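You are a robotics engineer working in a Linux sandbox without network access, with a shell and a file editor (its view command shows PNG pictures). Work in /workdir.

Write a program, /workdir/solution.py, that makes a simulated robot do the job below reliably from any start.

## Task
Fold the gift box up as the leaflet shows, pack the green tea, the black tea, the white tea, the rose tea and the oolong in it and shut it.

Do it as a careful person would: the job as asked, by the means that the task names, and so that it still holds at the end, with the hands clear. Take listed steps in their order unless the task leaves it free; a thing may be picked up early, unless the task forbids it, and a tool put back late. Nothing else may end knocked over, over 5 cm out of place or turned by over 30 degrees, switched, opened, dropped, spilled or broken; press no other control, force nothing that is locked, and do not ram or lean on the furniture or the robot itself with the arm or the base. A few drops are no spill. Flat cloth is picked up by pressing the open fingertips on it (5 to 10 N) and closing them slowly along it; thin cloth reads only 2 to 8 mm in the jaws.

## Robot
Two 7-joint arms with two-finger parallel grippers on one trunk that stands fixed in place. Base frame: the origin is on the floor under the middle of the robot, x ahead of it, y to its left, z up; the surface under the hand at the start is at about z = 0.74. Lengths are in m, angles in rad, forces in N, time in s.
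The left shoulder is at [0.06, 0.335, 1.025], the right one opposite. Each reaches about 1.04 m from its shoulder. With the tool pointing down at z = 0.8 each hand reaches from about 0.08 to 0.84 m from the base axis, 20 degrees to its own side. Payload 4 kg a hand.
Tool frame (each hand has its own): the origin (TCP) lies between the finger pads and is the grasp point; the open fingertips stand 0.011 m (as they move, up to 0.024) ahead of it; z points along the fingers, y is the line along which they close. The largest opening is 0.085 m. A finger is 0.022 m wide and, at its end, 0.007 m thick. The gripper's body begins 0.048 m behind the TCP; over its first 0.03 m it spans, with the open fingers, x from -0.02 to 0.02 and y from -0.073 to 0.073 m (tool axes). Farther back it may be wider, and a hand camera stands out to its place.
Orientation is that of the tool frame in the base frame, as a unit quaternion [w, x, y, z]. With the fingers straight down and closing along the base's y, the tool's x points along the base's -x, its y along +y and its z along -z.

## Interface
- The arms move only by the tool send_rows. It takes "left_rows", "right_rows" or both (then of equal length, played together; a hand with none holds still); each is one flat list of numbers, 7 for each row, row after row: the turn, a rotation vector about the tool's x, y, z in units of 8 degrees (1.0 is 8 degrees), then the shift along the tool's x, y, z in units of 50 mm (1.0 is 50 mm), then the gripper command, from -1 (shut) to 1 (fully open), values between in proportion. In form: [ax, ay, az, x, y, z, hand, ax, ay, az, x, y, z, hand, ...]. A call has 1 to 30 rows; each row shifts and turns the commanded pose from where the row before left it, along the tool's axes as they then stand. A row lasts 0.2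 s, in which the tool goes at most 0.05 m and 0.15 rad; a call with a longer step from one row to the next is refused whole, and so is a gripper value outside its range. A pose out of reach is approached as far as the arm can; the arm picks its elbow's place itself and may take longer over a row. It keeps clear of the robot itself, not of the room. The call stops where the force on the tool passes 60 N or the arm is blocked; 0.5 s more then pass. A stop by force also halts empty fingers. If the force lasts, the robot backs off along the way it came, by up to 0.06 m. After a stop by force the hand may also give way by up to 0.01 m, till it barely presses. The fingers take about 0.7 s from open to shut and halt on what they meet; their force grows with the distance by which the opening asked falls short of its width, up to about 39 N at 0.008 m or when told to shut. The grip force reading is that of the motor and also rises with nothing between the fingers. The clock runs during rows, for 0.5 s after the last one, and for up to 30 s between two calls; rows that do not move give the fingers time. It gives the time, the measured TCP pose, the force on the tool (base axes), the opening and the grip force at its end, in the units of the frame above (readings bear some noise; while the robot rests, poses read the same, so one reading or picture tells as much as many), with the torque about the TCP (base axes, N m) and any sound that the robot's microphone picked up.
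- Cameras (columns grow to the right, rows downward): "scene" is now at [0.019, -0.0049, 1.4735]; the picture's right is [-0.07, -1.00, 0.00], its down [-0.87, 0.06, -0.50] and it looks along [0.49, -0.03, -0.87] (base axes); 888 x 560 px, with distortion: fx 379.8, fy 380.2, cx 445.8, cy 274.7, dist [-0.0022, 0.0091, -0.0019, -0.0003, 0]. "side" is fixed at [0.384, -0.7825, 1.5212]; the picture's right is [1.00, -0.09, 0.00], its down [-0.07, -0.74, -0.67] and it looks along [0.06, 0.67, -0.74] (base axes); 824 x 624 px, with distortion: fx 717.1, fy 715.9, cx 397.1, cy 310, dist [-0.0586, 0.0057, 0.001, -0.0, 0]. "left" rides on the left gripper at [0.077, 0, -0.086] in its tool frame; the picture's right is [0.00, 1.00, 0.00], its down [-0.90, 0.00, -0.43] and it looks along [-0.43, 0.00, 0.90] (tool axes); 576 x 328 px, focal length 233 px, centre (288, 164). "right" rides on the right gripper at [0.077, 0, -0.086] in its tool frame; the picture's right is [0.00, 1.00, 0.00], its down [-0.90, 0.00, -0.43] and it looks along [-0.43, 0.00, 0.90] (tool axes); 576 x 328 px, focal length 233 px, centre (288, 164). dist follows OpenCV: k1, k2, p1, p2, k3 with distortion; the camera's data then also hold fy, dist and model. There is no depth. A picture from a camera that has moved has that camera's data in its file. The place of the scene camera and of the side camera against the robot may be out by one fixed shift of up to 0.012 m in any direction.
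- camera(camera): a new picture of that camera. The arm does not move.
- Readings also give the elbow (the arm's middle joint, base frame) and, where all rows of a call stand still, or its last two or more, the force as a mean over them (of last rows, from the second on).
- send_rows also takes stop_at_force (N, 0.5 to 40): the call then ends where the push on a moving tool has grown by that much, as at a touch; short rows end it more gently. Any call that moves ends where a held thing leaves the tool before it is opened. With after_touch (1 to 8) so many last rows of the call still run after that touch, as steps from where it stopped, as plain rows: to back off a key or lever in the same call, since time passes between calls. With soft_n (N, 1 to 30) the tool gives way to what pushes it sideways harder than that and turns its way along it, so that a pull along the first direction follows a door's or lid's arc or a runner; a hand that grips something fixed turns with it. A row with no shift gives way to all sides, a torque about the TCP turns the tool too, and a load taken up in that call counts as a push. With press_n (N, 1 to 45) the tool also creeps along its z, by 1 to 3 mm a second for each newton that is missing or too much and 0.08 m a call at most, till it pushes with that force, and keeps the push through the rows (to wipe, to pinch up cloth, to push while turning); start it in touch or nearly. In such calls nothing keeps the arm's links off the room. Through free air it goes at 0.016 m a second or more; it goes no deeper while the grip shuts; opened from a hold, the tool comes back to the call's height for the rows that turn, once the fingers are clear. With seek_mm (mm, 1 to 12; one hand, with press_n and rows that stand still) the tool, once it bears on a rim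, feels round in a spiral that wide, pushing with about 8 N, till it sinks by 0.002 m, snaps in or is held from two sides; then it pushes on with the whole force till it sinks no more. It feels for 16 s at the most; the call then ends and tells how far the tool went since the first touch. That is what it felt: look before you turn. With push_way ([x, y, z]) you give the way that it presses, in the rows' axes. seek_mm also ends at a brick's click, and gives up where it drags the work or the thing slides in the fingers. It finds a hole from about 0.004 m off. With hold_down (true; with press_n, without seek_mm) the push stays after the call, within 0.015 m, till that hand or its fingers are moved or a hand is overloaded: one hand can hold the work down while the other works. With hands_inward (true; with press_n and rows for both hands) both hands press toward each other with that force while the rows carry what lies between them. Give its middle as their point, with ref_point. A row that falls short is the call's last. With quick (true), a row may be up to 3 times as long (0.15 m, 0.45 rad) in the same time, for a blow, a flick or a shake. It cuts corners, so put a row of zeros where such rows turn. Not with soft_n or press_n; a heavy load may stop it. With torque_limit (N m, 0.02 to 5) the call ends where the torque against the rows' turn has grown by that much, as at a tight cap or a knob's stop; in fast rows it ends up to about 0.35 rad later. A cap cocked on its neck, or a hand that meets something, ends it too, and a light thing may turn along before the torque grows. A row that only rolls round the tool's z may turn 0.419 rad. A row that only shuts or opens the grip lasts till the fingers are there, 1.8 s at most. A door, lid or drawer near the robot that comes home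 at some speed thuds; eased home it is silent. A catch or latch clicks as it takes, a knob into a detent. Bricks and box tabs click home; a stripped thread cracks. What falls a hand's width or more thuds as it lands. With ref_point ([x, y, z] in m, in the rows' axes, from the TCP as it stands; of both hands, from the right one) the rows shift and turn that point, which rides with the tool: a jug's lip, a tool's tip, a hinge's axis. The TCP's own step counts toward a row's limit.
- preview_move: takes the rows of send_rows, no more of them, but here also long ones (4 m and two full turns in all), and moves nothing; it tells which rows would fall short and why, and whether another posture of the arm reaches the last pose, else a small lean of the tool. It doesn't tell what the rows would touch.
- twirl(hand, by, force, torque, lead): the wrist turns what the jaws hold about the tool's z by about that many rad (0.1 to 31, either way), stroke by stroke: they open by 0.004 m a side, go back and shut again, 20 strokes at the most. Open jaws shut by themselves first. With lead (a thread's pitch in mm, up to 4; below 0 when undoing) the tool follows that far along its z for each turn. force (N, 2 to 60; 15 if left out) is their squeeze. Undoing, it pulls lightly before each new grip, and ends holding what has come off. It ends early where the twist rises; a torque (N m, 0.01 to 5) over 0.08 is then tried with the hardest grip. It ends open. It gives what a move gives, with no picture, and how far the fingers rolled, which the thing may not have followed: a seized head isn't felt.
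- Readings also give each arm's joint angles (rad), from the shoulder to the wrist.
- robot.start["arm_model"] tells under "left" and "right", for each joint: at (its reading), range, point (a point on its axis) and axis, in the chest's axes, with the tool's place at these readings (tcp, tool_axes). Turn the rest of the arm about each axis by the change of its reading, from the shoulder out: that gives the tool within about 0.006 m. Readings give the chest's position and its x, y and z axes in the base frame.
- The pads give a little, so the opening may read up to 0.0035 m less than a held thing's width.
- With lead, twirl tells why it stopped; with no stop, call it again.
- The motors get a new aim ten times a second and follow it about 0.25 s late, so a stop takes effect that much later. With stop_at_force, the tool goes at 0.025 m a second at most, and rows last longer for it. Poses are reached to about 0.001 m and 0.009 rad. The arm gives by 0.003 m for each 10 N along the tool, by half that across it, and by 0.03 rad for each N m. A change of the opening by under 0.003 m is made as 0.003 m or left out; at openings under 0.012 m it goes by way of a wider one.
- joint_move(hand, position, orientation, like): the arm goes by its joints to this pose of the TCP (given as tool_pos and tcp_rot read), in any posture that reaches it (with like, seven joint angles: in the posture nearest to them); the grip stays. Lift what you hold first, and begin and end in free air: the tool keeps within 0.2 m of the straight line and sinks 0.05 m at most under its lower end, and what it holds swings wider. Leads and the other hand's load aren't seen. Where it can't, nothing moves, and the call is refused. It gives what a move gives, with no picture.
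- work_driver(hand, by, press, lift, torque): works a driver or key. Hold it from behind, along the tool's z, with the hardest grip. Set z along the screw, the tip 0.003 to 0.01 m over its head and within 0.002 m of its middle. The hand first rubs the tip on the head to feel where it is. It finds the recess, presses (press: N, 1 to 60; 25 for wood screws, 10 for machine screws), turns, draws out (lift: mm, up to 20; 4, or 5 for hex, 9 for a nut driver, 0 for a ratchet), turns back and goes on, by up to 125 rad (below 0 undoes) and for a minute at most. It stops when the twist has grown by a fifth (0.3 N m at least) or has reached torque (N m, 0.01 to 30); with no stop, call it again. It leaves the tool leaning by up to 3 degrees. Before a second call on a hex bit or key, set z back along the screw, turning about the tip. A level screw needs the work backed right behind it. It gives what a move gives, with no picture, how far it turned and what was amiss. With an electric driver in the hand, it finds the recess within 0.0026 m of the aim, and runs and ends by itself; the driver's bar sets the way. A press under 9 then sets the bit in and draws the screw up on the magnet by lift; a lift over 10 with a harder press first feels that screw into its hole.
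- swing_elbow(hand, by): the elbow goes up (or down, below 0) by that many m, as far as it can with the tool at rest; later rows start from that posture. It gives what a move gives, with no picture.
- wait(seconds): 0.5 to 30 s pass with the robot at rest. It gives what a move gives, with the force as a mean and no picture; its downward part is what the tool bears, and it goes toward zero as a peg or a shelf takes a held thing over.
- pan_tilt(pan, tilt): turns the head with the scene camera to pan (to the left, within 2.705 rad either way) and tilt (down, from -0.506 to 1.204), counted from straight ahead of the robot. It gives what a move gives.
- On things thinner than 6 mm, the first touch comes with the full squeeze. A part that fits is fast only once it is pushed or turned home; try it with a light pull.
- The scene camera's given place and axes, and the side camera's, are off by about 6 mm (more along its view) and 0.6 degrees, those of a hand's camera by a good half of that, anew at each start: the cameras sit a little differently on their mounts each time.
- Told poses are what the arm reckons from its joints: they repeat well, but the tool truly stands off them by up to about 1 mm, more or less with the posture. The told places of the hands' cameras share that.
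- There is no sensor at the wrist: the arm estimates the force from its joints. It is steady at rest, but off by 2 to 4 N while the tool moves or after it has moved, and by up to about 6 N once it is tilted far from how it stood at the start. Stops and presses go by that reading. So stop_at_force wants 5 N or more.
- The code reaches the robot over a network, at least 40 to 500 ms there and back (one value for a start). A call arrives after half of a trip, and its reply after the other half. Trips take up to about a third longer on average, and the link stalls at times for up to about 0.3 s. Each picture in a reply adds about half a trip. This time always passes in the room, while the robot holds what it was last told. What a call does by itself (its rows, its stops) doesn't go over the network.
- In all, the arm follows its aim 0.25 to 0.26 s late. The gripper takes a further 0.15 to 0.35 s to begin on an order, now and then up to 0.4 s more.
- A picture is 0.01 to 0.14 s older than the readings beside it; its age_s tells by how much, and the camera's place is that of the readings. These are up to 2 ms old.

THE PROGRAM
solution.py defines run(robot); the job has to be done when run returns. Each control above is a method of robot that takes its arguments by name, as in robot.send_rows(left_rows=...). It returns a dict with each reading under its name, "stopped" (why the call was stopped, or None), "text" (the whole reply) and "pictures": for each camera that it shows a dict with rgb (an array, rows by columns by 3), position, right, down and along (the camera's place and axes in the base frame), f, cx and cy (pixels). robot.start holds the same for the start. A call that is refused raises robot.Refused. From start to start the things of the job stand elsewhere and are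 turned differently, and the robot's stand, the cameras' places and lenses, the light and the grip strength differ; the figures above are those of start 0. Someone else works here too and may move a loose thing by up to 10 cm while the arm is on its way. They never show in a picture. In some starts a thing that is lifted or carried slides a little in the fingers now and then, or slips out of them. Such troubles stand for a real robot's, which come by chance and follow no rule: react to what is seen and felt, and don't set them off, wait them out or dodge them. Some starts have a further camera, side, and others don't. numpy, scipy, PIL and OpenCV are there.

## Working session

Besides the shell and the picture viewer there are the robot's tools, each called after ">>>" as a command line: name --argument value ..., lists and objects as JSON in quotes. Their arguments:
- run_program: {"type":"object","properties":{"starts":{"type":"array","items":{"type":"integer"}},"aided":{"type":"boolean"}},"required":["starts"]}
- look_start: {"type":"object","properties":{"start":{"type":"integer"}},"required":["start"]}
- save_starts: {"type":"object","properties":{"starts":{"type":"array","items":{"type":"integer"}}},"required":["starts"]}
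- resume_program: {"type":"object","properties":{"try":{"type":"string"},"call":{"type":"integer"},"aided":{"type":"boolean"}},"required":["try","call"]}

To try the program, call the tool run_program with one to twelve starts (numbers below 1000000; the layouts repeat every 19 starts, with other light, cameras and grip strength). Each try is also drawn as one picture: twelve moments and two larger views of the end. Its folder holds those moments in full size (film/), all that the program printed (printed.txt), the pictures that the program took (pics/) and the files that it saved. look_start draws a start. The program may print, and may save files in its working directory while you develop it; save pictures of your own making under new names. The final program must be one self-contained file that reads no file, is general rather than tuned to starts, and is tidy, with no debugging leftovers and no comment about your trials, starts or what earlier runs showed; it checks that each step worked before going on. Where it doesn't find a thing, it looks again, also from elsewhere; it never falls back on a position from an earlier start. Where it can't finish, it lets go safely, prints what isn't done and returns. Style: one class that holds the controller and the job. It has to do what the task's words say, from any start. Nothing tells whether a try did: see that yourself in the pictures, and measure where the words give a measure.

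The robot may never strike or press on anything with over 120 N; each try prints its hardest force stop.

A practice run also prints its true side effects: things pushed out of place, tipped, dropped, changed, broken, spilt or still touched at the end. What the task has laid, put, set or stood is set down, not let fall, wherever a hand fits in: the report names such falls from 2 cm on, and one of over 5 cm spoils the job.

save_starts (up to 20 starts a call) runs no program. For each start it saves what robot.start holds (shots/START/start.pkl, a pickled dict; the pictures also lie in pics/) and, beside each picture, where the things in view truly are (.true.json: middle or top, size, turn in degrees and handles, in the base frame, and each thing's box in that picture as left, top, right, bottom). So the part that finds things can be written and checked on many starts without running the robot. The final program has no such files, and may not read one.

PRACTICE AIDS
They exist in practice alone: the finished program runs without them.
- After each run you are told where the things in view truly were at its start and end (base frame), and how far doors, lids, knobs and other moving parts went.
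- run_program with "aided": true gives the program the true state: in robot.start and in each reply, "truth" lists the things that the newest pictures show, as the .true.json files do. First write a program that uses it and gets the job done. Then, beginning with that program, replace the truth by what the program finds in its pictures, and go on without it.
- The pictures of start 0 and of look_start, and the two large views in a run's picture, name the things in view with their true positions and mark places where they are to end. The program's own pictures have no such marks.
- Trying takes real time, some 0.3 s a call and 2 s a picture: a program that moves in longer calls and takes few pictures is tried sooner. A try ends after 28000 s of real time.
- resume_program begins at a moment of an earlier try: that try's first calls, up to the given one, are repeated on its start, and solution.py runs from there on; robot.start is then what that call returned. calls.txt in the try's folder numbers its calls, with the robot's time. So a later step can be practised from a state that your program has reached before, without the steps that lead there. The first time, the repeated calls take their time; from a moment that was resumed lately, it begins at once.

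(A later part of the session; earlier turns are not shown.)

```bash
cd /workdir/v; cat fold.py
```

```text
    # ------------------------------------------------------------------ folding

    def crease(self, u, v, outward, camera):
        """Makers of waypoints in the upright plane across a crease that lies on the table: out is
        the distance beyond the crease, and tilt leans the hand's top outward."""
        normal = yawed(outward)[:, 0]

        def spot(out, up):
            return np.array([u, v, up]) + out * normal

        def rot(tilt):
            return hand_down(camera, tilt, outward)

        def pad(out, up, tilt, opening=OPEN, rows=1):
            offset = (0, np.sign(rot(tilt)[:, 1] @ normal) * opening / 2, 0)
            return self.at(spot(out, up), rot(tilt), opening, rows, offset)

        def tip(out, up, tilt, rows=1):
            return self.at(spot(out, up), rot(tilt), 0, rows)

        def ball(angle, radius, tilt, depth=0, rows=1):
            centre = spot(*on_panel(angle, radius, HALF + TIP_RADIUS - depth))
            return self.ball_at(centre, rot(tilt), rows)

        return SimpleNamespace(pad=pad, tip=tip, ball=ball)

    def catch_edge(self, hand, crease, width, preload):
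        """Set the outer finger of the open jaws on the table and its pad against a panel's edge."""
        self.go(hand, crease.pad(width + 7, 5, 5, rows=2), crease.pad(width + 7, -2, 5, rows=2),
                crease.pad(width - preload, -2, 5, rows=3), step=30)

    def fold_over(self, hand, panel, u, v, width, top, preload):
        """Fold a side or a wing so far inward that it springs back to upright."""
        side, holder = SIGN[hand], OTHER[hand]
        crease = self.crease(u, side * v, 90 * side, 180)
        hold = (u, -25 * side if "wing" in panel else -5 * side)
        lean = hand_down(180, 28, -90 * side)
        flat = self.angle[panel] < 22
        self.begin({holder: self.at((*hold, 70), lean),
                    hand: crease.pad(width + 7, 60, 5) if flat else crease.tip(width + 14, 60, 30)})
        self.hold_down(holder, *hold, lean, 42, (0, 7 * side))
        if flat:
            self.catch_edge(hand, crease, width, preload)
            self.go(hand, *(crease.pad(*on_panel(a, width - preload * min(1, (100 - a) / 60)), 5 + a / 4)
                            for a in np.linspace(10, 76, 7)))
            self.go(hand, crease.pad(width + 5, 24, 25), crease.pad(width + 12, 42, 30),
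                    crease.tip(width + 14, 42, 30, 4))
        lever = 0.7 * width
        self.go(hand, crease.tip(width + 10, 3, 30, 2), crease.tip(width - 2, 3, 30))
        self.go(hand, *(crease.ball(a, lever, 30, 2.8) for a in np.linspace(45, top, 8)),
                crease.ball(top, lever, 30, 2.8, rows=20))
        self.go(hand, *(crease.ball(a, lever, 30) for a in np.linspace(top - 15, 65, 5)),
                crease.tip(30, 65, 10))

    def fold_side(self, hand, attempt):
        self.fold_over(hand, hand + " side", 0, 91.5, 43, 139, 14 + 2 * attempt)

    def fold_wing(self, hand, attempt):
        self.fold_over(hand, hand + " wing", 212, 86.6, 34.4, 156 + 6 * attempt, 17 + 2 * attempt)

    def fold_ears(self, hand, attempt):
        """Sweep both ears of a side inward and pinch each back against the side, so that it
        springs to square; then set the side upright."""
        side, holder = SIGN[hand], OTHER[hand]
        lean, down = hand_down(180, 28, -90 * side), hand_down()
        ends = [end for end, name in ((-1, " front ear"), (1, " back ear"))
                if not self.ear_is_in(hand + name)]

        def jaws(end, u, v, z, opening=40, rows=1):
            point = (end * (78.3 + u), side * (v + opening / 2), z)
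            return self.at(point, down, opening, rows)

        self.begin({holder: self.at((0, -5 * side, 70), lean),
                    hand: jaws(ends[0] if ends else 1, 36, 145, 60)})
        self.hold_down(holder, 0, -5 * side, lean, 25)
        pinch = 14 - attempt
        for end in ends:
            self.go(hand, jaws(end, 36, 145, 60))
            self.go(hand, *(jaws(end, *point) for point in (
                (36, 145, 22), (37, 120, 22), (38, 100, 9), (36, 75, 9), (28, 66, 9), (-22, 66, 12))), step=20)
            self.go(hand, *(jaws(end, -22, 92 - gap, 14, gap, rows)
                            for gap, rows in ((30, 2), (20, 2), (pinch, 14))))
            self.go(hand, jaws(end, -22, 66, 14, rows=3), jaws(end, 5, 66, 20), jaws(end, 22, 66, 22),
                    jaws(end, 22, 66, 60), step=20)
        tilted = hand_down(180, 15, 90 * side)
        self.go(hand, *(self.at((0, side * v, z), tilted, rows=rows) for v, z, rows in (
            (120, 62, 1), (120, 30, 1), (95, 30, 3), (95, 30, 2), (120, 30, 1), (120, 62, 1))))

    def on_front(self, angles, radius, v, rot, depth=0, rows=1):
        """Waypoint with the shut fingertips on the outer face of the inner wall, given the angles
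        of the front wall, the wall top and the inner wall."""
        point = np.array([-81.5, HALF])
        for total, length in zip(np.cumsum(angles), (43, 6.7, radius)):
            c, s = cos_sin(total)
            point += length * np.array([-c, s])
        point -= (HALF + TIP_RADIUS - depth) * np.array([s, c])
        return self.ball_at((point[0], v, point[1]), rot, rows)

    def crease_front(self, attempt):
        """Bend the inner wall up while the front wall lies flat, so that it stands as a hook."""
        lean = hand_down(270, 35, 0)
        crease = self.crease(-124.5, 0, 180, 90)
        width, preload = 46.5, 9 + 2 * attempt
        self.begin({"left": self.at((15, 0, 70), lean), "right": crease.pad(width + 7, 60, 5)})
        self.hold_down("left", 15, 0, lean, 38, (-5, 0))
        self.catch_edge("right", crease, width, preload)
        self.go("right", *(crease.pad(*on_panel(a, width - preload), min(5, 10 - a / 4))
                           for a in (10, 20, 30, 40, 50, 55)))
        self.go("right", crease.pad(width + 5, 22, 10), crease.pad(width + 18, 30, 25),
                crease.tip(width + 20, 34, 25, 4))
        self.go("left", self.at((15, 0, 30), lean), self.at((-102, 0, 70), lean))
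        self.hold_down("left", -102, 0, lean, 30)

        def rot(bend):
            return hand_down(90, 27 + 0.11 * bend, 180)

        def push(bend, depth, rows):
            return self.on_front((0, bend, 15), 35.5 - bend / 10, 0, rot(bend), depth, rows)

        self.go("right", self.ball_at((-185, 0, 9), hand_down(90, 25, 180)),
                self.ball_at((-165, 0, 9), rot(10), 2))
        self.go("right", *(push(bend, 3.9, 2) for bend in (25, 45, 65, 85, 100)), push(100, 3.9, 3))
        self.go("right", *(push(bend, 0, 1) for bend in (80, 60, 35)), crease.tip(55, 20, 25),
                crease.tip(60, 70, 20))
        self.go("left", self.at((-102, 0, 30), lean), self.at((-60, 0, 70), lean))

    def roll_front(self, attempt):
        """Raise the front wall with one hand, roll the inner wall over the ears with the other
        and pinch the two walls together."""
        lean, roller = hand_down(270, 35, 0), hand_down(270, 40, 0)
        crease = self.crease(-81.5, -20, 180, 90)
        self.begin({"left": self.at((15, 0, 70), lean), "right": crease.pad(80, 70, 25)})
        self.hold_down("left", 15, 0, lean, 30, (-3, 0))
        self.go("right", crease.pad(75, 15, 33, rows=2), crease.pad(62, 1, 33, rows=2),
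                crease.pad(50, 1, 33, rows=2), crease.pad(40, 1, 33, rows=3))
        self.go("right", *(crease.pad(*on_panel(a, radius), 33 + 0.12 * a, rows=3) for a, radius in (
            (12, 39), (25, 38), (40, 37), (55, 36), (70, 36), (87, 36))))

        def outer(*stages):
            for stage in stages:
                self.go("right", crease.pad(*stage))

        outer((0.5, 36, 45, 40, 6), (0.5, 36, 35, 37, 2), (0.5, 36, 25, 36, 2), (0.5, 35, 14, 35, 2))
        self.go("left", self.at((15, 25, 65), roller), self.on_front((87, 88, 15), 28, 25, roller, -14),
                self.on_front((87, 88, 15), 28, 25, roller, 4.4, 3))
        outer((1, 35, 5, 55, 3))
        for bend, depth in ((30, 3.3), (45, 3.9), (58, 4.4)):
            self.go("left", self.on_front((90, 92, bend), 28, 25, roller, depth, 2))
        outer((8.5, 35, 0, 55, 2), (8.5, 4.5, 0, 55, 4), (2.5, 4.5, 0, 36, 2), (1.5, 4.5, 0, 28, 2),
              (1.5, 5, 0, 24, 2))
        self.go("left", self.ball_at((-30, 25, 35), roller, 2), self.ball_at((-10, 25, 70), roller))
        outer((1.5, 6, 0, 20, 2), *((1.5, 7, 0, gap, 2) for gap in (16, 12, 9, 5)), (1.5, 2, 0, 5, 2),
              (6.5, 6, 0, 24, 4), (6.5, 60, 0, 24, 2))

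    def lock_front(self, attempt):
        """Press on the top of the front wall till its tabs click into the floor's slots."""
        down = hand_down()
        self.begin({"right": self.at((-78, 0, 70), down)})
        self.go("right", self.at((-78, 0, 52), down), self.at((-78, 0, 32), down, rows=12),
                self.at((-78, 0, 32), down, rows=3))
        self.go("right", self.at((-78, 0, 70), down, rows=2))

    def drag_tray(self, goal):
        """Take the front wall in the right hand and slide the tray to a pose."""
        down = hand_down(90)
        self.begin({"right": self.at((-78, 0, 70), down, 40)})
        self.go("right", self.at((-78, 0, 25), down, 40), self.at((-78, 0, 25), down, 5, 5), step=25)
        self.pose = np.array(goal, float)
        self.go("right", self.at((-78, 0, 25), down, 5, 4), step=20)
        self.go("right", self.at((-78, 0, 25), down, 40, 4), self.at((-78, 0, 80), down, 40))

    def fold_flap(self, attempt):
        """Fold the lid's flap in only so far that it stays springy: its spring holds the lid shut."""
        lean = hand_down(180, 25, 180)
        crease = self.crease(278, 0, 0, 90)
        width, preload = 33, 17 + 2 * attempt
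        self.begin({"left": self.at((160, 0, 70), lean), "right": crease.pad(width + 8, 70, 5)})
        self.hold_down("left", 160, 0, lean, 42, (7, 0))
        self.catch_edge("right", crease, width + 1, preload + 1)
        self.go("right", *(crease.pad(*on_panel(a, width - preload * min(1, (130 - a) / 90)), 5)
                           for a in np.linspace(10, 76, 7)))
        self.go("right", *(crease.pad(*on_panel(a, width - 6), 5, rows=rows)
                           for a, rows in ((90, 1), (105, 1), (120, 1), (120, 15))))
        self.go("right", crease.pad(15, 24, 5), crease.pad(32, 24, 5), crease.pad(32, 70, 5))

    def raise_back(self, attempt):
        """Hold the tray by its front wall and swing the back wall up by the lid's flap."""
        grip, lean = np.array([-78, 48, 27.0]), hand_down(270, 40, 90)
        back = -lean[:, 2]

        def by_flap(wall, flap, opening=0, pull=4, up=0, out=0, rows=1):
            c, s = cos_sin(wall)
            crease = np.array([81.5, 0, HALF]) + (196.5 + pull) * np.array([c, 0, s])
            tilt = turn((0, 1, 0), 90 - wall - flap)
            return self.at(crease + tilt @ (out, 0, 12 + up), tilt @ hand_down(90), opening, rows)

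        def swung(wall, pull):
            return by_flap(wall, 90 - 0.52 * wall, pull=pull)

        self.begin({"left": self.at(grip + 70 * back, lean, 30), "right": by_flap(0, 90, 50, 0, 90, 7)})
        self.go("left", self.at(grip, lean, 30), self.at(grip, lean, 5, 4), step=30)
        self.pose = np.array([420.0, BOX_Y, 0])
        self.move({"left": [self.at(grip, lean, 5, 4)], "right": [by_flap(0, 90, 50, 0, 60, 7, 4)]}, step=20)
        self.go("right", by_flap(0, 90, 50, 0, out=7), by_flap(0, 90, 0, 0, rows=5), step=30)
        self.go("right", *(swung(wall, 4) for wall in (*range(0, 91, 10), 98, 107)))
        self.go("right", self.still("right", 3))
        self.go("right", *(swung(wall, 2) for wall in range(95, 54, -10)), by_flap(48, 65, 0, 1),
                by_flap(48, 65, 40, 1, rows=4), by_flap(48, 65, 40, 1, 50))
        self.go("left", self.at(grip, lean, 20, 4), self.at(grip + 110 * back, lean, 20))

    def shut_lid(self, attempt):
        """Draw the lid down with the rear finger of the open right hand while the front finger
        tucks the flap in; the left hand keeps the tray from sliding, first in front, then behind."""
        front_rot = turn((1, 0, 0), -25) @ hand_down(180, 26, 180)
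        round_rot, back_rot = hand_down(180, 10, 90), hand_down(180, 35, 90)
        stop = np.array([-83.5, 10, 22]) + 11 * front_rot[:, 0]

        def on_lid(wall, lid, distance):
            c, s = cos_sin(wall + lid)
            return (np.array([81.5, 0]) + on_panel(wall, 43, 0)
                    + distance * np.array([c, s]) + HALF * np.array([s, -c]))

        def rear(point, tilt, opening, rows=1):
            return self.at((point[0], -15, point[1]), hand_down(90, tilt, 180), opening, rows,
                           offset=(0, opening / 2, 0))

        def behind_lid(wall, lid, gap=0, up=0):
            return rear(on_lid(wall, lid, 154.5) + (gap, up - 24), 0, 66)

        def clamp(ajar, flap, press, rows):
            out, up = on_panel(flap, 20)
            out += 153.5 - 129
            return rear(on_lid(90, 90 - ajar, 129 - press), np.degrees(np.arctan2(up, out)) - ajar,
                        np.hypot(out, up), rows)

        wall, lid = self.angle["back wall"], self.angle["lid"] + 2
        high = behind_lid(wall, lid, 18, 70)
        self.approach({"right": (high[0] + (0, -190, 0), *high[1:])})
        self.begin({"left": self.at(stop + (-10, 0, 60), front_rot), "right": high})
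        self.move({"left": [self.at(stop + (-6, 0, 0), front_rot), self.at(stop, front_rot)],
                   "right": [behind_lid(wall, lid, 18)]})
        self.go("right", *(behind_lid(a, lid) for a in np.linspace(wall, 80, 6)))
        self.go("right", *(rear(on_lid(90, a, 130), 0, 66) for a in (5, 12, 20, 28, 36)))
        self.go("right", *(rear(on_lid(90, a, 131), 0, 58) for a in (44, 52, 60)))
        self.go("left", self.at(stop + (-15, 10, 4), front_rot),
                self.at((-125, 60, 30), turn((1, 0, 0), -15) @ hand_down(180, 12, 180)),
                self.at((-110, 140, 50), round_rot))
        self.move({"right": [rear(on_lid(90, 68, 131), 0, 58, 3)],
                   "left": [self.at((105, 150, 70), round_rot)]})
        self.go("left", self.at((105, -10, 70), back_rot), self.at((103, -10, 26), back_rot),
                self.at((94, -10, 26), back_rot, rows=2))
        self.go("right", rear(on_lid(90, 73, 129), 8, 58, 2), clamp(17, 45, 0, 3))
        self.move({"right": [clamp(17, a, 4.5 * (a - 60) / 43, 2) for a in (60, 75, 90, 103)],
                   "left": [self.at((89.5, -10, 26), back_rot, rows=8)]})
        self.go("right", *(clamp(ajar, 103, 4.5, 2) for ajar in (14, 11, 9)))
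        for ajar in (7, 5, 3, 1, 0):
            point = on_lid(90, 90 - ajar, 126.8 - 0.2 * ajar)
            self.move({"right": [rear(point, np.degrees(np.arcsin((point[1] - 48.5) / 31)), 31, 2)],
                       "left": [self.at((94 - 0.75 * max(ajar - 3, 0), -10, 26), back_rot, rows=2)]})
        self.go("right", self.still("right", 3), rear((-45, 60), 0, 31, 4), rear((-45, 110), 0, 31))
        self.go("left", self.at((110, -10, 26), back_rot, rows=3), self.at((110, 60, 110), back_rot))
```

```bash
cd /workdir/v; cat see.py
```

```text
    # ------------------------------------------------------------------ model of the box

    @staticmethod
    def trace_rim():
        """The edges of all panels of the flat blank, and points along them."""
        outlines = [np.array(outline, np.float32) for _, outline in PANELS.values()]
        edges, points = [], []
        for panel, corners in enumerate(outlines):
            for a, b in zip(corners, np.roll(corners, -1, 0)):
                length = np.linalg.norm(b - a)
                normal = np.array([b[1] - a[1], a[0] - b[0]]) / length
                normal *= np.sign(normal @ (a - corners.mean(0)))
                beyond = ((a + b) / 2 + normal / 2).tolist()
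                cut = all(cv2.pointPolygonTest(other, beyond, False) < 0 for other in outlines)
                edges.append((panel, [(*a, 0), (*b, 0), (*b, 2 * HALF), (*a, 2 * HALF)], (*normal, 0), cut))
                count = max(1, int(length / 5))
                for along in (np.arange(count) + 0.5) / count:
                    u, v = a + along * (b - a)
                    if not (u < -170 and 28 < abs(v) < 72):     # the tabs are not modelled
                        points.append((panel, (u, v, HALF), (*normal, 0)))
        columns = [np.array(column) for column in (*zip(*edges), *zip(*points))]
        return SimpleNamespace(**dict(zip(
            ("edge_panel", "edge_quad", "edge_normal", "edge_cut", "panel", "point", "normal"), columns)))

    def state(self):
        return np.concatenate([self.pose, list(self.angle.values()), self.mounts.ravel()])

    def adopt(self, state):
        self.pose = np.array([*state[:2], wrapped(state[2])])
        self.angle.update(zip(PANELS, state[ANGLES]))
        self.mounts = state[MOUNTS].reshape(-1, 6).copy()

    @staticmethod
    def panel_frames(state):
        """Rotations and shifts that take the panels from the flat blank to the base frame."""
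        frames = {"floor": (yawed(state[2]), placed(state[POSE], (0, 0, 0)))}
        for (name, (parent, outline)), angle in zip(PANELS.items(), state[ANGLES]):
            if parent:
                (u0, v0), (u1, v1), (u2, v2) = outline[0], outline[1], outline[-1]
                axis = np.array([u2 - u0, v2 - v0, 0]) / np.hypot(u2 - u0, v2 - v0)
                bend = turn(axis * np.sign(axis[0] * (v1 - v0) - axis[1] * (u1 - u0)), angle)
                pivot = np.array([u0, v0, HALF])
                rot, shift = frames[parent]
                frames[name] = (rot @ bend, shift + rot @ (pivot - bend @ pivot))
        return tuple(np.array(part) for part in zip(*frames.values()))

    def rim_points(self, state):
        """Points along the panels' edges, with the outward normals of edge and inner face."""
        rots, shifts = (part[self.rim.panel] for part in self.panel_frames(state))
        return (np.einsum("nij,nj->ni", rots, self.rim.point) + shifts,
                np.einsum("nij,nj->ni", rots, self.rim.normal), rots[:, :, 2])

    # ------------------------------------------------------------------ seeing

    def take(self, camera):
        return self.view_of(camera, self.robot.camera(camera=camera)["pictures"][camera])

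    @staticmethod
    def view_of(camera, picture):
        """A picture with what is worked out from it once: how red it is, and, at twice its size,
        how far each pixel speaks for or against a face of the card."""
        rgb = np.asarray(picture["rgb"], np.float32)
        excess = rgb[..., 0] - rgb[..., 1]
        red = excess / (rgb[..., 0] + rgb[..., 1] + 6)
        card = np.clip((cv2.resize(red, None, fx=2, fy=2) - 0.31) / 0.1, -1, 1)
        return SimpleNamespace(
            index=CAMERAS.index(camera), picture=picture, rgb=rgb, excess=excess, red=red, card=card,
            origin=1000 * np.array(picture["position"]),
            axes=np.array([picture["right"], picture["down"], picture["along"]]))

    @staticmethod
    def project(view, points, state):
        mount = state[MOUNTS].reshape(-1, 6)[view.index]
        seen = ((points - view.origin) @ view.axes.T + mount[3:]) @ turn(mount[:3], 1).T
        depth = np.maximum(seen[..., 2], 20)
        x, y = seen[..., 0] / depth, seen[..., 1] / depth
        lens = view.picture
        if "dist" in lens:
            k1, k2, p1, p2, k3 = lens["dist"]
            r2 = x * x + y * y
            gain = 1 + r2 * (k1 + r2 * (k2 + r2 * k3))
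            x, y = (x * gain + 2 * p1 * x * y + p2 * (r2 + 2 * x * x),
                    y * gain + 2 * p2 * x * y + p1 * (r2 + 2 * y * y))
        return np.stack([lens["f"] * x + lens["cx"], lens.get("fy", lens["f"]) * y + lens["cy"]], -1)

    @staticmethod
    def sample(image, pixels, outside=np.nan, how=cv2.INTER_LINEAR):
        return cv2.remap(image, pixels.astype(np.float32), None, how, borderValue=(outside,) * 3)

    def draw(self, view, state, frames):
        """Labels of the box as a camera would see it, at twice the picture's size: each face has
        the number of its panel plus one."""
        rim, (rots, shifts) = self.rim, frames
        quads = np.einsum("nij,nkj->nki", rots[rim.edge_panel], rim.edge_quad) + shifts[rim.edge_panel, None]
        pixels = np.round(16 * (2 * self.project(view, quads, state) + 0.5)).astype(np.int32)
        sight = view.origin - quads[:, 0]
        facing = np.einsum("nij,nj,ni->n", rots[rim.edge_panel], rim.edge_normal, sight) > 0
        edges = [np.flatnonzero(rim.edge_panel == panel) for panel in range(len(PANELS))]
        centres = np.array([quads[own].mean((0, 1)) for own in edges])
        order = np.lexsort((-np.linalg.norm(centres - view.origin, axis=1), centres[:, 2] > TABLE + 5))
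        labels = np.zeros(view.card.shape, np.uint8)
        for panel in order.tolist():
            own = edges[panel]
            for edge in own[facing[own]]:
                cv2.fillConvexPoly(labels, pixels[edge], CUT if rim.edge_cut[edge] else panel + 1, shift=4)
            corner = 3 if rots[panel][:, 2] @ sight[own[0]] > 0 else 0
            cv2.fillConvexPoly(labels, pixels[own, corner], panel + 1, shift=4)
        return labels

    def overlap(self, views, state):
        """How well the faces of the box cover what is red in the pictures, and nothing else."""
        frames, total = self.panel_frames(state), 0
        for view in views:
            faces = cv2.inRange(self.draw(view, state, frames), 1, CUT - 1)
            total += cv2.mean(view.card, faces)[0] * cv2.countNonZero(faces)
        return total

    def scan(self, views, state, name, values):
        """The state with one unknown set to the value that fits best."""
        trials = np.tile(state, (len(values) + 1, 1))
        trials[1:, UNKNOWNS.index(name)] = values
        return max(trials, key=lambda trial: self.overlap(views, trial))

    def find_edges(self, view, state, reach):
        """Where the red faces end in a picture, up to reach pixels from where they should."""
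        points, normals, faces = self.rim_points(state)
        side = np.sign(((view.origin - points) * faces).sum(1))[:, None]
        points = points + HALF * side * faces
        pixels = self.project(view, points, state)
        along = self.project(view, points + np.cross(faces, normals), state) - pixels
        out = along[:, ::-1] * (1, -1) / (np.linalg.norm(along, axis=1, keepdims=True) + 1e-9)
        out *= np.sign(((self.project(view, points + normals, state) - pixels) * out).sum(1))[:, None]

        def across_edge(steps):
            return pixels[:, None] + np.array(steps)[:, None] * out[:, None]

        labels = self.sample(self.draw(view, state, self.panel_frames(state)),
                             2 * across_edge([-1.5, 1.2, 2.5, 4]) + 0.5, 0, cv2.INTER_NEAREST)
        steps = np.arange(-reach - 2, reach + 2.1, 0.5)
        excess, red = (self.sample(image, across_edge(steps)) for image in (view.excess, view.red))
        due = ((labels[:, 0] == self.rim.panel + 1) & np.isin(labels[:, 1:], (0, CUT)).all(1)
               & np.isfinite(excess).all(1))
        drop = np.nan_to_num(excess[:, :-4] - excess[:, 4:])
        rows, steepest = np.arange(len(drop))[:, None], drop.argmax(1)[:, None]
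        near = np.clip(steepest, 2, drop.shape[1] - 3) + np.arange(-2, 3)
        weight = np.maximum(drop[rows, near] - drop[rows, steepest] / 2, 1e-9)
        offset = (weight * steps[2:-2][near]).sum(1) / weight.sum(1)
        inner, outer = red[rows[:, 0], near[:, 0]], red[rows[:, 0], near[:, 4] + 4]
        found = due & (near[:, 2] == steepest[:, 0]) & (inner > 0.27) & (inner - outer > 0.16)
        return SimpleNamespace(due=due.sum(), found=found, side=side[found], out=out[found],
                               pixels=(pixels + offset[:, None] * out)[found])

    def refine(self, views, state, spread, reaches=(6, 3, 2)):
        """Fit the outline of the box to the pictures; spread tells how far each unknown may be off.
        Gives the state and the share of the outline that the pictures bear out."""
        prior, free = state, np.flatnonzero(spread)
        for reach in reaches:
            seen = [self.find_edges(view, state, reach) for view in views]

            def misses(trial):
                points, _, faces = self.rim_points(trial)
                return np.concatenate([
                    ((self.project(view, (points[edges.found] + HALF * edges.side * faces[edges.found]), trial)
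                      - edges.pixels) * edges.out).sum(1) for view, edges in zip(views, seen)])

            miss = misses(state)
            slopes = np.stack([misses(state + 1e-3 * np.eye(len(state))[k]) - miss for k in free], 1) / 1e-3
            change = np.zeros(len(free))
            for _ in range(6):
                weight = 1 / (1 + ((miss + slopes @ change) / (reach / 4)) ** 2) ** 2
                change = -np.linalg.solve(
                    slopes.T @ (slopes * weight[:, None]) + np.diag(spread[free] ** -2.0),
                    slopes.T @ (weight * miss) + (state - prior)[free] / spread[free] ** 2)
            state = state.copy()
            state[free] += change
        return state, (np.abs(misses(state)) < 0.8).sum() / max(1, sum(edges.due for edges in seen))

    def top_view(self, view, corner, size, cell, height):
        """A picture redrawn as seen from above: rows go along x and columns along y from a corner."""
        x, y = (start + cell * np.arange(length // cell) for start, length in zip(corner, size))
        points = np.stack([*np.meshgrid(x, y, indexing="ij"), np.full((len(x), len(y)), TABLE + height)], -1)
        return self.sample(view.rgb, self.project(view, points, self.state()), 0)

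    def find_blank(self, view):
        """State with the flat blank on the largest red patch of the table, or None."""
        corner, cell = np.array([100, -600]), 4
        rgb = self.top_view(view, corner, (850, 1200), cell, 2 * HALF)
        red = (rgb[..., 0] - rgb[..., 1] > 0.3 * (rgb[..., 0] + rgb[..., 1] + 6)).astype(np.uint8)
        count, _, stats, centres = cv2.connectedComponentsWithStats(red)
        if count < 2 or stats[1:, 4].max() * cell ** 2 < 60000:
            return None
        centre = corner + cell * centres[1 + stats[1:, 4].argmax()][::-1]
        trials = np.tile(self.state(), (120, 1))
        trials[:, 2] = np.arange(-180, 180, 3)
        trials[:, :2] = centre - BLANK_MIDDLE * np.transpose(cos_sin(trials[:, 2]))
        return max(trials, key=lambda trial: self.overlap([view], trial))

    def find_table_edge(self, view):
        """x of the table's front edge, where its colour ends on both sides of the blank."""
        colour = np.log(self.top_view(view, (120, -480), (300, 960), 2, 0) + 4)
        step = np.linalg.norm(colour[4:] - colour[:-4], axis=2)
        rows = np.flatnonzero(np.median(step, axis=1) > 0.15)
        if not len(rows):
            raise RuntimeError("the table's edge is not in view")
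        return 120 + 2 * rows[-1] + 2

    def find_teas(self, view, corner, size, cell, yaws):
        """For each tea, the score and pose of the place in a window that looks most like it: a bright
        label between two bands of its colour, with an edge on all four sides."""
        colour = np.log(self.top_view(view, corner, size, cell, TEA_HEIGHT + 1) + 8)
        colour = np.dstack([colour[..., 1], colour[..., 0] - colour[..., 1], colour[..., 2] - colour[..., 1]])
        table = np.median(colour[colour[..., 1] < 0.5], axis=0)
        grid = cell * np.arange(-(32 // cell), 32 // cell + 1)
        x, y = np.meshgrid(grid, grid, indexing="ij")
        best = dict.fromkeys(TEAS, (-np.inf, None))
        for yaw in yaws:
            c, s = cos_sin(yaw)

            def patch(u, v, du, dv):
                kernel = (np.clip((du - abs(c * x + s * y - u)) / cell + 0.5, 0, 1)
                          * np.clip((dv - abs(c * y - s * x - v)) / cell + 0.5, 0, 1))
                return (kernel / kernel.sum()).astype(np.float32)

            def mean(kernel):
                return cv2.filter2D(colour, -1, kernel)

            label = mean(patch(0, 0, 8, 16))
            bands = [mean(patch(u, 0, 3.5, 18)) - label for u in (-17, 17)]
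            rims = [patch(20 * k, 0, 2, 19) - patch(24 * k, 0, 2, 19) for k in (-1, 1)]
            rims += [patch(-16, 20 * k, 5, 2) + patch(16, 20 * k, 5, 2)
                     - patch(-16, 24 * k, 5, 2) - patch(16, 24 * k, 5, 2) for k in (-1, 1)]
            edges = np.array([np.linalg.norm(mean(rim / rim.clip(0).sum()), axis=2) for rim in rims])
            edges = edges / (edges + 0.15)
            shape = (edges.min(0) + edges.mean(0) - 2 * np.clip(table[0] - 0.1 - label[..., 0], 0, 1)
                     - np.linalg.norm(label[..., 1:] - table[1:], axis=2))
            for name, tint in TEAS.items():
                miss = np.max([np.linalg.norm((band - np.float32(tint)) * np.float32((0.6, 1.5, 1)), axis=2)
                               for band in bands], axis=0)
                score = shape - 2 * np.maximum(miss, 0.12)
                row, column = np.unravel_index(score.argmax(), score.shape)
                if score[row, column] > best[name][0]:
                    pose = np.array([corner[0] + cell * row, corner[1] + cell * column, yaw], float)
                    best[name] = (score[row, column], pose)
        return best
```

```bash
cd /workdir/v; cat tea.py; cat aid0.py; cat see0.py; cat off.py
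```

```text
    # ------------------------------------------------------------------ teas

    def in_box_frame(self, tea, pose=None):
        """(u, v) of a tea's pose, seen from the box or from another pose."""
        return seen_from(self.pose if pose is None else pose, (*tea[:2], TABLE))[:2]

    def in_the_way(self, tea, path, margin=0):
        """Whether a tea lies where the blank passes on a path, or where the hands work at its end."""
        for index, pose in enumerate(path, 1):
            u, v = self.in_box_frame(tea, pose)
            if -220 - margin < u < 360 + margin and abs(v) < margin + (195 if index == len(path) else 180):
                return True
        return False

    def is_packed(self, name):
        if name not in self.teas:
            return False
        tea = self.teas[name]
        return (np.linalg.norm(self.in_box_frame(tea) - SLOTS, axis=1).min() < 12
                and abs(wrapped(tea[2] - self.pose[2], 90)) < 20)

    def reaches(self, hand, waypoint):
        wrist = waypoint[0] - WRIST * waypoint[1][:, 2]
        return REACH[0] < np.linalg.norm(wrist - SHOULDER[hand]) < REACH[1]

    def on_tea(self, frame, tilt, lift, opening, rows=1):
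        """Waypoint with the jaws round a tea that is lifted so far off the table; the frame's yaw
        is the azimuth of the hand's camera."""
        place, rot, _, _ = self.at((0, 0, 7 + lift), hand_down(0, tilt), TEA_WIDTH, frame=frame)
        return place, rot, opening, rows

    def choose_grip(self, hand, name):
        """(frame, tilt, opening) of the grip on a tea that leaves the hand the most room."""
        x, y, yaw = self.teas[name]
        things = [self.rim_points(self.state())[0]]
        things += [placed(tea, TEA_RIM) for other, tea in self.teas.items() if other != name]
        things = np.vstack(things)
        grips = []
        for quarter in range(-1, 3):
            azimuth = 180 + 90 * SIGN[hand] * (1 + quarter) + wrapped(yaw, 90)
            if SIGN[hand] * (azimuth - 180) < -10:
                continue
            for tilt in (0, 12, -12, 22, -22):
                frame = (x, y, azimuth)
                if not all(self.reaches(hand, self.on_tea(frame, tilt, lift, 0)) for lift in (0, 70)):
                    continue
                place, rot, _, _ = self.on_tea(frame, tilt, 0, 0)
                side, gap, ahead = ((things - place) @ rot).T
                height = finger_length(TEA_WIDTH) - ahead
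                for opening in (64, 54):
                    room = np.max([
                        side - np.interp(height, (38, 45, 100, 105), (11, 14, 20, 99)),
                        -side - np.interp(height, (38, 45, 100, 105), (11, 14, 20, 56)),
                        abs(gap) - np.interp(height, (0, 35, 42), (opening / 2 + 8, opening / 2 + 13, 75)),
                        -4 * height], axis=0).min()
                    score = min(room, 10) - abs(quarter) - abs(tilt) / 8 - (64 - opening) / 4
                    grips.append((score, frame, tilt, opening))
        if not grips:
            raise RuntimeError(f"the {name} is out of reach")
        return max(grips, key=lambda grip: grip[0])[1:]

    def holds_tea(self, hand):
        return self.opening(hand) < TEA_WIDTH + 4 and self.reply[hand + "_grip_force"] > 8

    def move_tea(self, hand, name, route):
        """Pick a tea up and set it down; route gives its (frame, lift) on the way and at the end
        from the frame in which it is gripped."""
        frame, tilt, opening = self.choose_grip(hand, name)
        self.approach({hand: self.on_tea(frame, tilt, 120, opening)})
        self.go(hand, self.on_tea(frame, tilt, 65, opening))
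        frame = self.sight_tea(hand, name, frame)
        floor = 2 * HALF * self.is_inside(frame)
        grip = TEA_WIDTH - 4
        self.go(hand, self.on_tea(frame, tilt, 45, opening), self.on_tea(frame, tilt, floor, opening),
                self.on_tea(frame, tilt, floor, opening), self.on_tea(frame, tilt, floor, grip, 5), step=20)
        if not self.holds_tea(hand):
            raise RuntimeError(f"the jaws have missed the {name}")
        *way, (goal, floor) = route(frame)
        self.carrying = True
        self.go(hand, *(self.on_tea(spot, tilt, lift, grip) for spot, lift in way), step=30)
        self.go(hand, self.on_tea(goal, tilt, floor + 6, grip), self.on_tea(goal, tilt, floor - 0.3, grip, 2),
                step=15)
        self.carrying = False
        self.go(hand, self.on_tea(goal, tilt, floor, 51, 4), self.on_tea(goal, tilt, 70, 51), step=25)

    def is_inside(self, tea):
        u, v = self.in_box_frame(tea)
        return abs(u) < 80 and abs(v) < 90

    def set_aside(self, name, path):
        """Carry a tea to the nearest free place that is out of the way."""
        tea = self.teas[name]
        others = [other[:2] for key, other in self.teas.items() if key != name]
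        spots = [np.array([x, y], float) for x in range(int(self.table_edge) + 70, 660, 15)
                 for y in range(-450, 451, 15)]
        hand = "left" if self.in_box_frame(tea)[1] > 0 else "right"
        spots = [spot for spot in spots if not self.in_the_way(spot, path, 20)
                 and self.in_box_frame(spot, path[-1])[1] * SIGN[hand] > 0
                 and np.linalg.norm(spot - SHOULDER[hand][:2]) > 310
                 and all(np.linalg.norm(spot - other) > 85 for other in others)]
        if not spots:
            raise RuntimeError(f"there is no free place for the {name}")
        spot = min(spots, key=lambda spot: np.linalg.norm(spot - tea[:2]))

        def route(frame):
            goal = (*spot, frame[2])
            lift = 51 if self.is_inside(frame) else 24
            return [(frame, lift), (goal, lift), (goal, 0)]

        self.move_tea(hand, name, route)
        self.teas[name] = np.array([*spot, tea[2]])

    def pack_tea(self, name, attempt):
        """Carry a tea round to the box's side, low over its wall and down into a free slot."""
        if name not in self.teas:
            self.search_tea(name)
        tea = self.teas[name]
        v = self.in_box_frame(tea)[1]
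        hand = "left" if v > 0 else "right"
        others = [self.in_box_frame(other) for key, other in self.teas.items() if key != name]
        free = [slot for slot in SLOTS if all(np.abs(other - slot).max() > 46 for other in others)]
        if not free:
            raise RuntimeError(f"there is no free place in the box for the {name}")
        slot = max(free, key=lambda slot: slot[1] * SIGN[hand])

        def spot(u, v):
            return (*placed(self.pose, (u, v, 0))[:2], self.pose[2] + 180 + 90 * SIGN[hand])

        def route(frame):
            if self.is_inside(frame):
                way = [(frame, 26), (spot(*slot), 26)]
            else:
                lift = 24 if abs(v) > 150 else 51
                way = [(frame, lift), ((*spot(slot[0], 180 * SIGN[hand])[:2], frame[2]), lift),
                       (spot(slot[0], 180 * SIGN[hand]), lift), (spot(slot[0], 140 * SIGN[hand]), 51),
                       (spot(*slot), 51)]
            return way + [(spot(*slot), 2 * HALF)]

        self.move_tea(hand, name, route)

    # ------------------------------------------------------------------ placing the blank

    def slide_path(self, goal):
        """Poses that lead the flat blank to a goal without its reaching farther back than it has to."""
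        corners = [(u, v, 0) for _, outline in PANELS.values() for u, v in outline]
        path = np.linspace(self.pose, goal, 9)
        back = np.array([placed(pose, corners)[:, 0].max() for pose in path])
        path[:, 0] -= np.maximum(0, back - max(back[0], back[-1]))
        return path

    def slide_blank(self, path):
        """Slide the flat blank with a fingertip in each notch between a back ear and a wing."""
        def finger(hand, pose, v, z, rows=1):
            point = (141, v * SIGN[hand], z)
            rot = hand_down(0, 12, 90 * SIGN[hand])
            toward = seen_from(pose, SHOULDER[hand]) - point
            for tilt in range(0, 40, 2):
                tilted = turn(yawed(np.degrees(np.arctan2(toward[1], toward[0])))[:, 1], tilt) @ rot
                centre = np.add(point, (0, 0, TIP_RADIUS + 11 * abs(tilted[2, 0])))
                waypoint = self.at(centre, tilted, 0, rows, (0, 0, -TIP_RADIUS), pose)
                if self.reaches(hand, waypoint):
                    return waypoint
            raise RuntimeError("the blank is out of reach")

        def both(stages, step):
            self.move({hand: [finger(hand, *stage) for stage in stages] for hand in HANDS}, step)

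        self.begin({hand: finger(hand, path[0], 128, 60) for hand in HANDS})
        both([(path[0], 128, 5), (path[0], 128, -1, 2), (path[0], 114.5, -1, 3)], 25)
        both([(pose, 114.5, -1) for pose in path[1:]], 15)
        both([(path[-1], 126, -1, 2), (path[-1], 126, 60)], 25)



# ---------------------------------------------------------------- development only
import pickle, sys
np.set_printoptions(precision=1, suppress=True, linewidth=220)
SHORT = {"front wall": "A", "wall top": "B", "inner wall": "C", "back wall": "D", "lid": "E", "flap": "F"}
def short(n): return SHORT.get(n) or "".join(w[0] for w in n.split())
def things(t): return t["things"] if isinstance(t, dict) else (t or [])
def hinge_name(n): return n[9:].replace("lid wing", "wing").replace("lid flap", "flap")
class Counted:
    def __init__(s, r): s._r = r; s.n = 0; s.start = r.start; s.Refused = r.Refused
    def __getattr__(s, k):
        def f(**kw):
            s.n += 1; return getattr(s._r, k)(**kw)
        return f
class Dev(GiftBoxJob):
    def __init__(s, robot):
        s.log = open("log.txt", "w"); s.data = []; s.prev = {}
        super().__init__(Counted(robot))
    def say(s, *a): print(*a, file=s.log, flush=True)
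    def changes(s, truth):
        o = []
        for t in things(truth):
            if "now" in t:
                n = short(hinge_name(t["name"]))
                if abs(t["now"] - s.prev.get(n, 0)) > 1.5: o.append(f"{n}={t['now']:.0f}"); s.prev[n] = t["now"]
            elif t["name"] == "gift box" and s.pose is not None:
                d = seen_from(s.pose, 1000 * np.array(t["centre"])); a = wrapped(t["yaw"] + 90 - s.pose[2])
                if abs(d[:2]).max() > 1.6 or abs(a) > 1.1 or d[2] > 2.5: o.append(f"box({d[0]:.0f},{d[1]:.0f},{d[2]:.0f},{a:.0f})")
        return " ".join(o)
    def move(s, ways, step=45):
        f = sys._getframe(1)
        while f.f_code.co_name in ("go", "move", "approach", "begin", "outer", "both"): f = f.f_back
        try: super().move(ways, step)
        finally:
            o = ""
            if s.pose is not None:
                for h in ways:
                    p, R = s.measured(h); tip = seen_from(s.pose, p + R[:, 2] * finger_length(s.opening(h)))
                    o += f" |{h[0]} {np.round(tip).astype(int).tolist()} F{np.round(s.force(h)).astype(int).tolist()} w{s.opening(h):.1f} g{s.reply[h + '_grip_force']:.0f}".replace(", ", ",")
            s.say(s.robot.n, f"{s.reply['time_s']:.0f}s {f.f_code.co_name}:{f.f_lineno}{o}", s.changes(s.reply.get("truth")), s.reply.get("heard") or "", (s.reply["stopped"] or "")[:90],
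                  *[l[:200] for l in s.reply["text"].split("\n") if "out of reach" in l])
    def shoot(s, cam, tag):
        r = s.robot.camera(camera=cam); s.truth = things(r.get("truth"))
        s.data.append(dict(n=s.robot.n, tag=tag, cam=cam, pic={k: v for k, v in r["pictures"][cam].items() if k != "rgb"}, truth=s.truth,
                           read={k: v for k, v in s.reply.items() if k.startswith(("left", "right"))}))
        pickle.dump(s.data, open("data.pkl", "wb"))
        return r["pictures"][cam]
    def take_truth(s):
        for t in s.truth:
            if t["name"] == "gift box": s.pose = np.array([1000 * t["centre"][0], 1000 * t["centre"][1], wrapped(t["yaw"] + 90)])
            elif "now" in t: s.angle[hinge_name(t["name"])] = t["now"]
            elif t["name"] in TEAS: s.teas[t["name"]] = np.array([1000 * t["centre"][0], 1000 * t["centre"][1], t["yaw"]])
    def look(s):
        s.park()
        for cam in ("scene", "left", "right"): s.shoot(cam, "park"); s.take_truth()
        line = f"LOOK {s.robot.n} {s.reply['time_s']:.0f}s {s.pose} " + " ".join(f"{short(n)}={a:.0f}" for n, a in s.angle.items() if abs(a) > 2)
        s.say(line, [s.reply[h + "_joint angles"] for h in HANDS]); s.last_line = line
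    def survey(s):
        s.robot.pan_tilt(pan=0, tilt=1.05); s.look(); s.table_edge = EDGE(s)
    def begin(s, goals):
        s.approach(goals); s.shoot("right" if "right" in goals else "left", "begin")
    def sight_tea(s, hand, name, frame):
        s.shoot(hand, name); s.take_truth(); t = s.teas[name]
        if np.linalg.norm(t[:2] - frame[:2]) > 15: raise RuntimeError("tea moved")
        return (t[0], t[1], frame[2] + wrapped(t[2] - frame[2], 90))
def EDGE(s):
    p = s.shoot("scene", "park"); x = np.arange(400, 150, -2.); y = np.arange(-400, 400, 10.); X, Y = np.meshgrid(x, y, indexing="ij")
    d = np.stack([X, Y, 0 * X + TABLE], -1) - 1000 * p["position"]; z = d @ p["along"]
    im = cv2.remap(p["rgb"], (p["f"] * (d @ p["right"]) / z + p["cx"]).astype(np.float32), (p["f"] * (d @ p["down"]) / z + p["cy"]).astype(np.float32), 1).astype(float)
    m = np.median(im, 1).sum(1); e = x[np.argmax(m < 0.75 * m[:20].mean())]; s.say("edge", e); return e
def run(robot):
    j = Dev(robot); j.run(); print(j.last_line)
    # ------------------------------------------------------------------ seeing

    def setup_vision(self):
        points, normals, panels, cut = [], [], [], []
        for index, (name, (parent, outline)) in enumerate(PANELS.items()):
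            corners = np.array(outline, float)
            for side, (a, b) in enumerate(zip(corners, np.roll(corners, -1, 0))):
                length = np.linalg.norm(b - a)
                normal = np.array([b[1] - a[1], a[0] - b[0]]) / length
                normal *= np.sign(normal @ (a - corners.mean(0)))
                count = max(1, int(length / 5))
                for t in (np.arange(count) + 0.5) / count:
                    points.append([*(a + t * (b - a)), HALF])
                    normals.append([*normal, 0])
                    panels.append(index)
        self.rim = SimpleNamespace(point=np.array(points), normal=np.array(normals), panel=np.array(panels))

    def panel_frames(self, angle):
        """Rotation and shift that take each panel from the flat blank to its folded place."""
        frames = {}
        for name, (parent, outline) in PANELS.items():
            if parent is None:
                frames[name] = (np.eye(3), np.zeros(3))
                continue
            a, b = np.array([*outline[0], HALF]), np.array([*outline[-1], HALF])
            axis = (b - a) / np.linalg.norm(b - a)
            axis *= np.sign(np.cross(axis, np.array([*outline[1], HALF]) - a)[2])
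            bend = turn(axis, angle[name])
            rot, shift = frames[parent]
            frames[name] = (rot @ bend, shift + rot @ (a - bend @ a))
        return tuple(np.array(part) for part in zip(*frames.values()))

    def rim_points(self, angle):
        rots, shifts = self.panel_frames(angle)
        rots, shifts = rots[self.rim.panel], shifts[self.rim.panel]
        return (np.einsum("nij,nj->ni", rots, self.rim.point) + shifts,
                np.einsum("nij,nj->ni", rots, self.rim.normal), rots[:, :, 2])

"""offline harness: builds the class from the parts"""
import pickle,json,time,glob,sys
exec("".join(open('/workdir/v/'+f).read() for f in ('head.py','motion.py','see.py','look.py','fold.py','tea.py','job.py')))
np.set_printoptions(precision=1,suppress=True,linewidth=200)
class R0: start=pickle.load(open('/workdir/shots/0/start.pkl','rb')); Refused=KeyError
def job(): j=GiftBoxJob(R0); j.pose=np.zeros(3); return j
def things(t): return {x['name']:x for x in (t['things'] if isinstance(t,dict) else t)}
def tpose(t,k=0): return np.array([1000*t['centre'][0],1000*t['centre'][1],t['yaw']+k])
```

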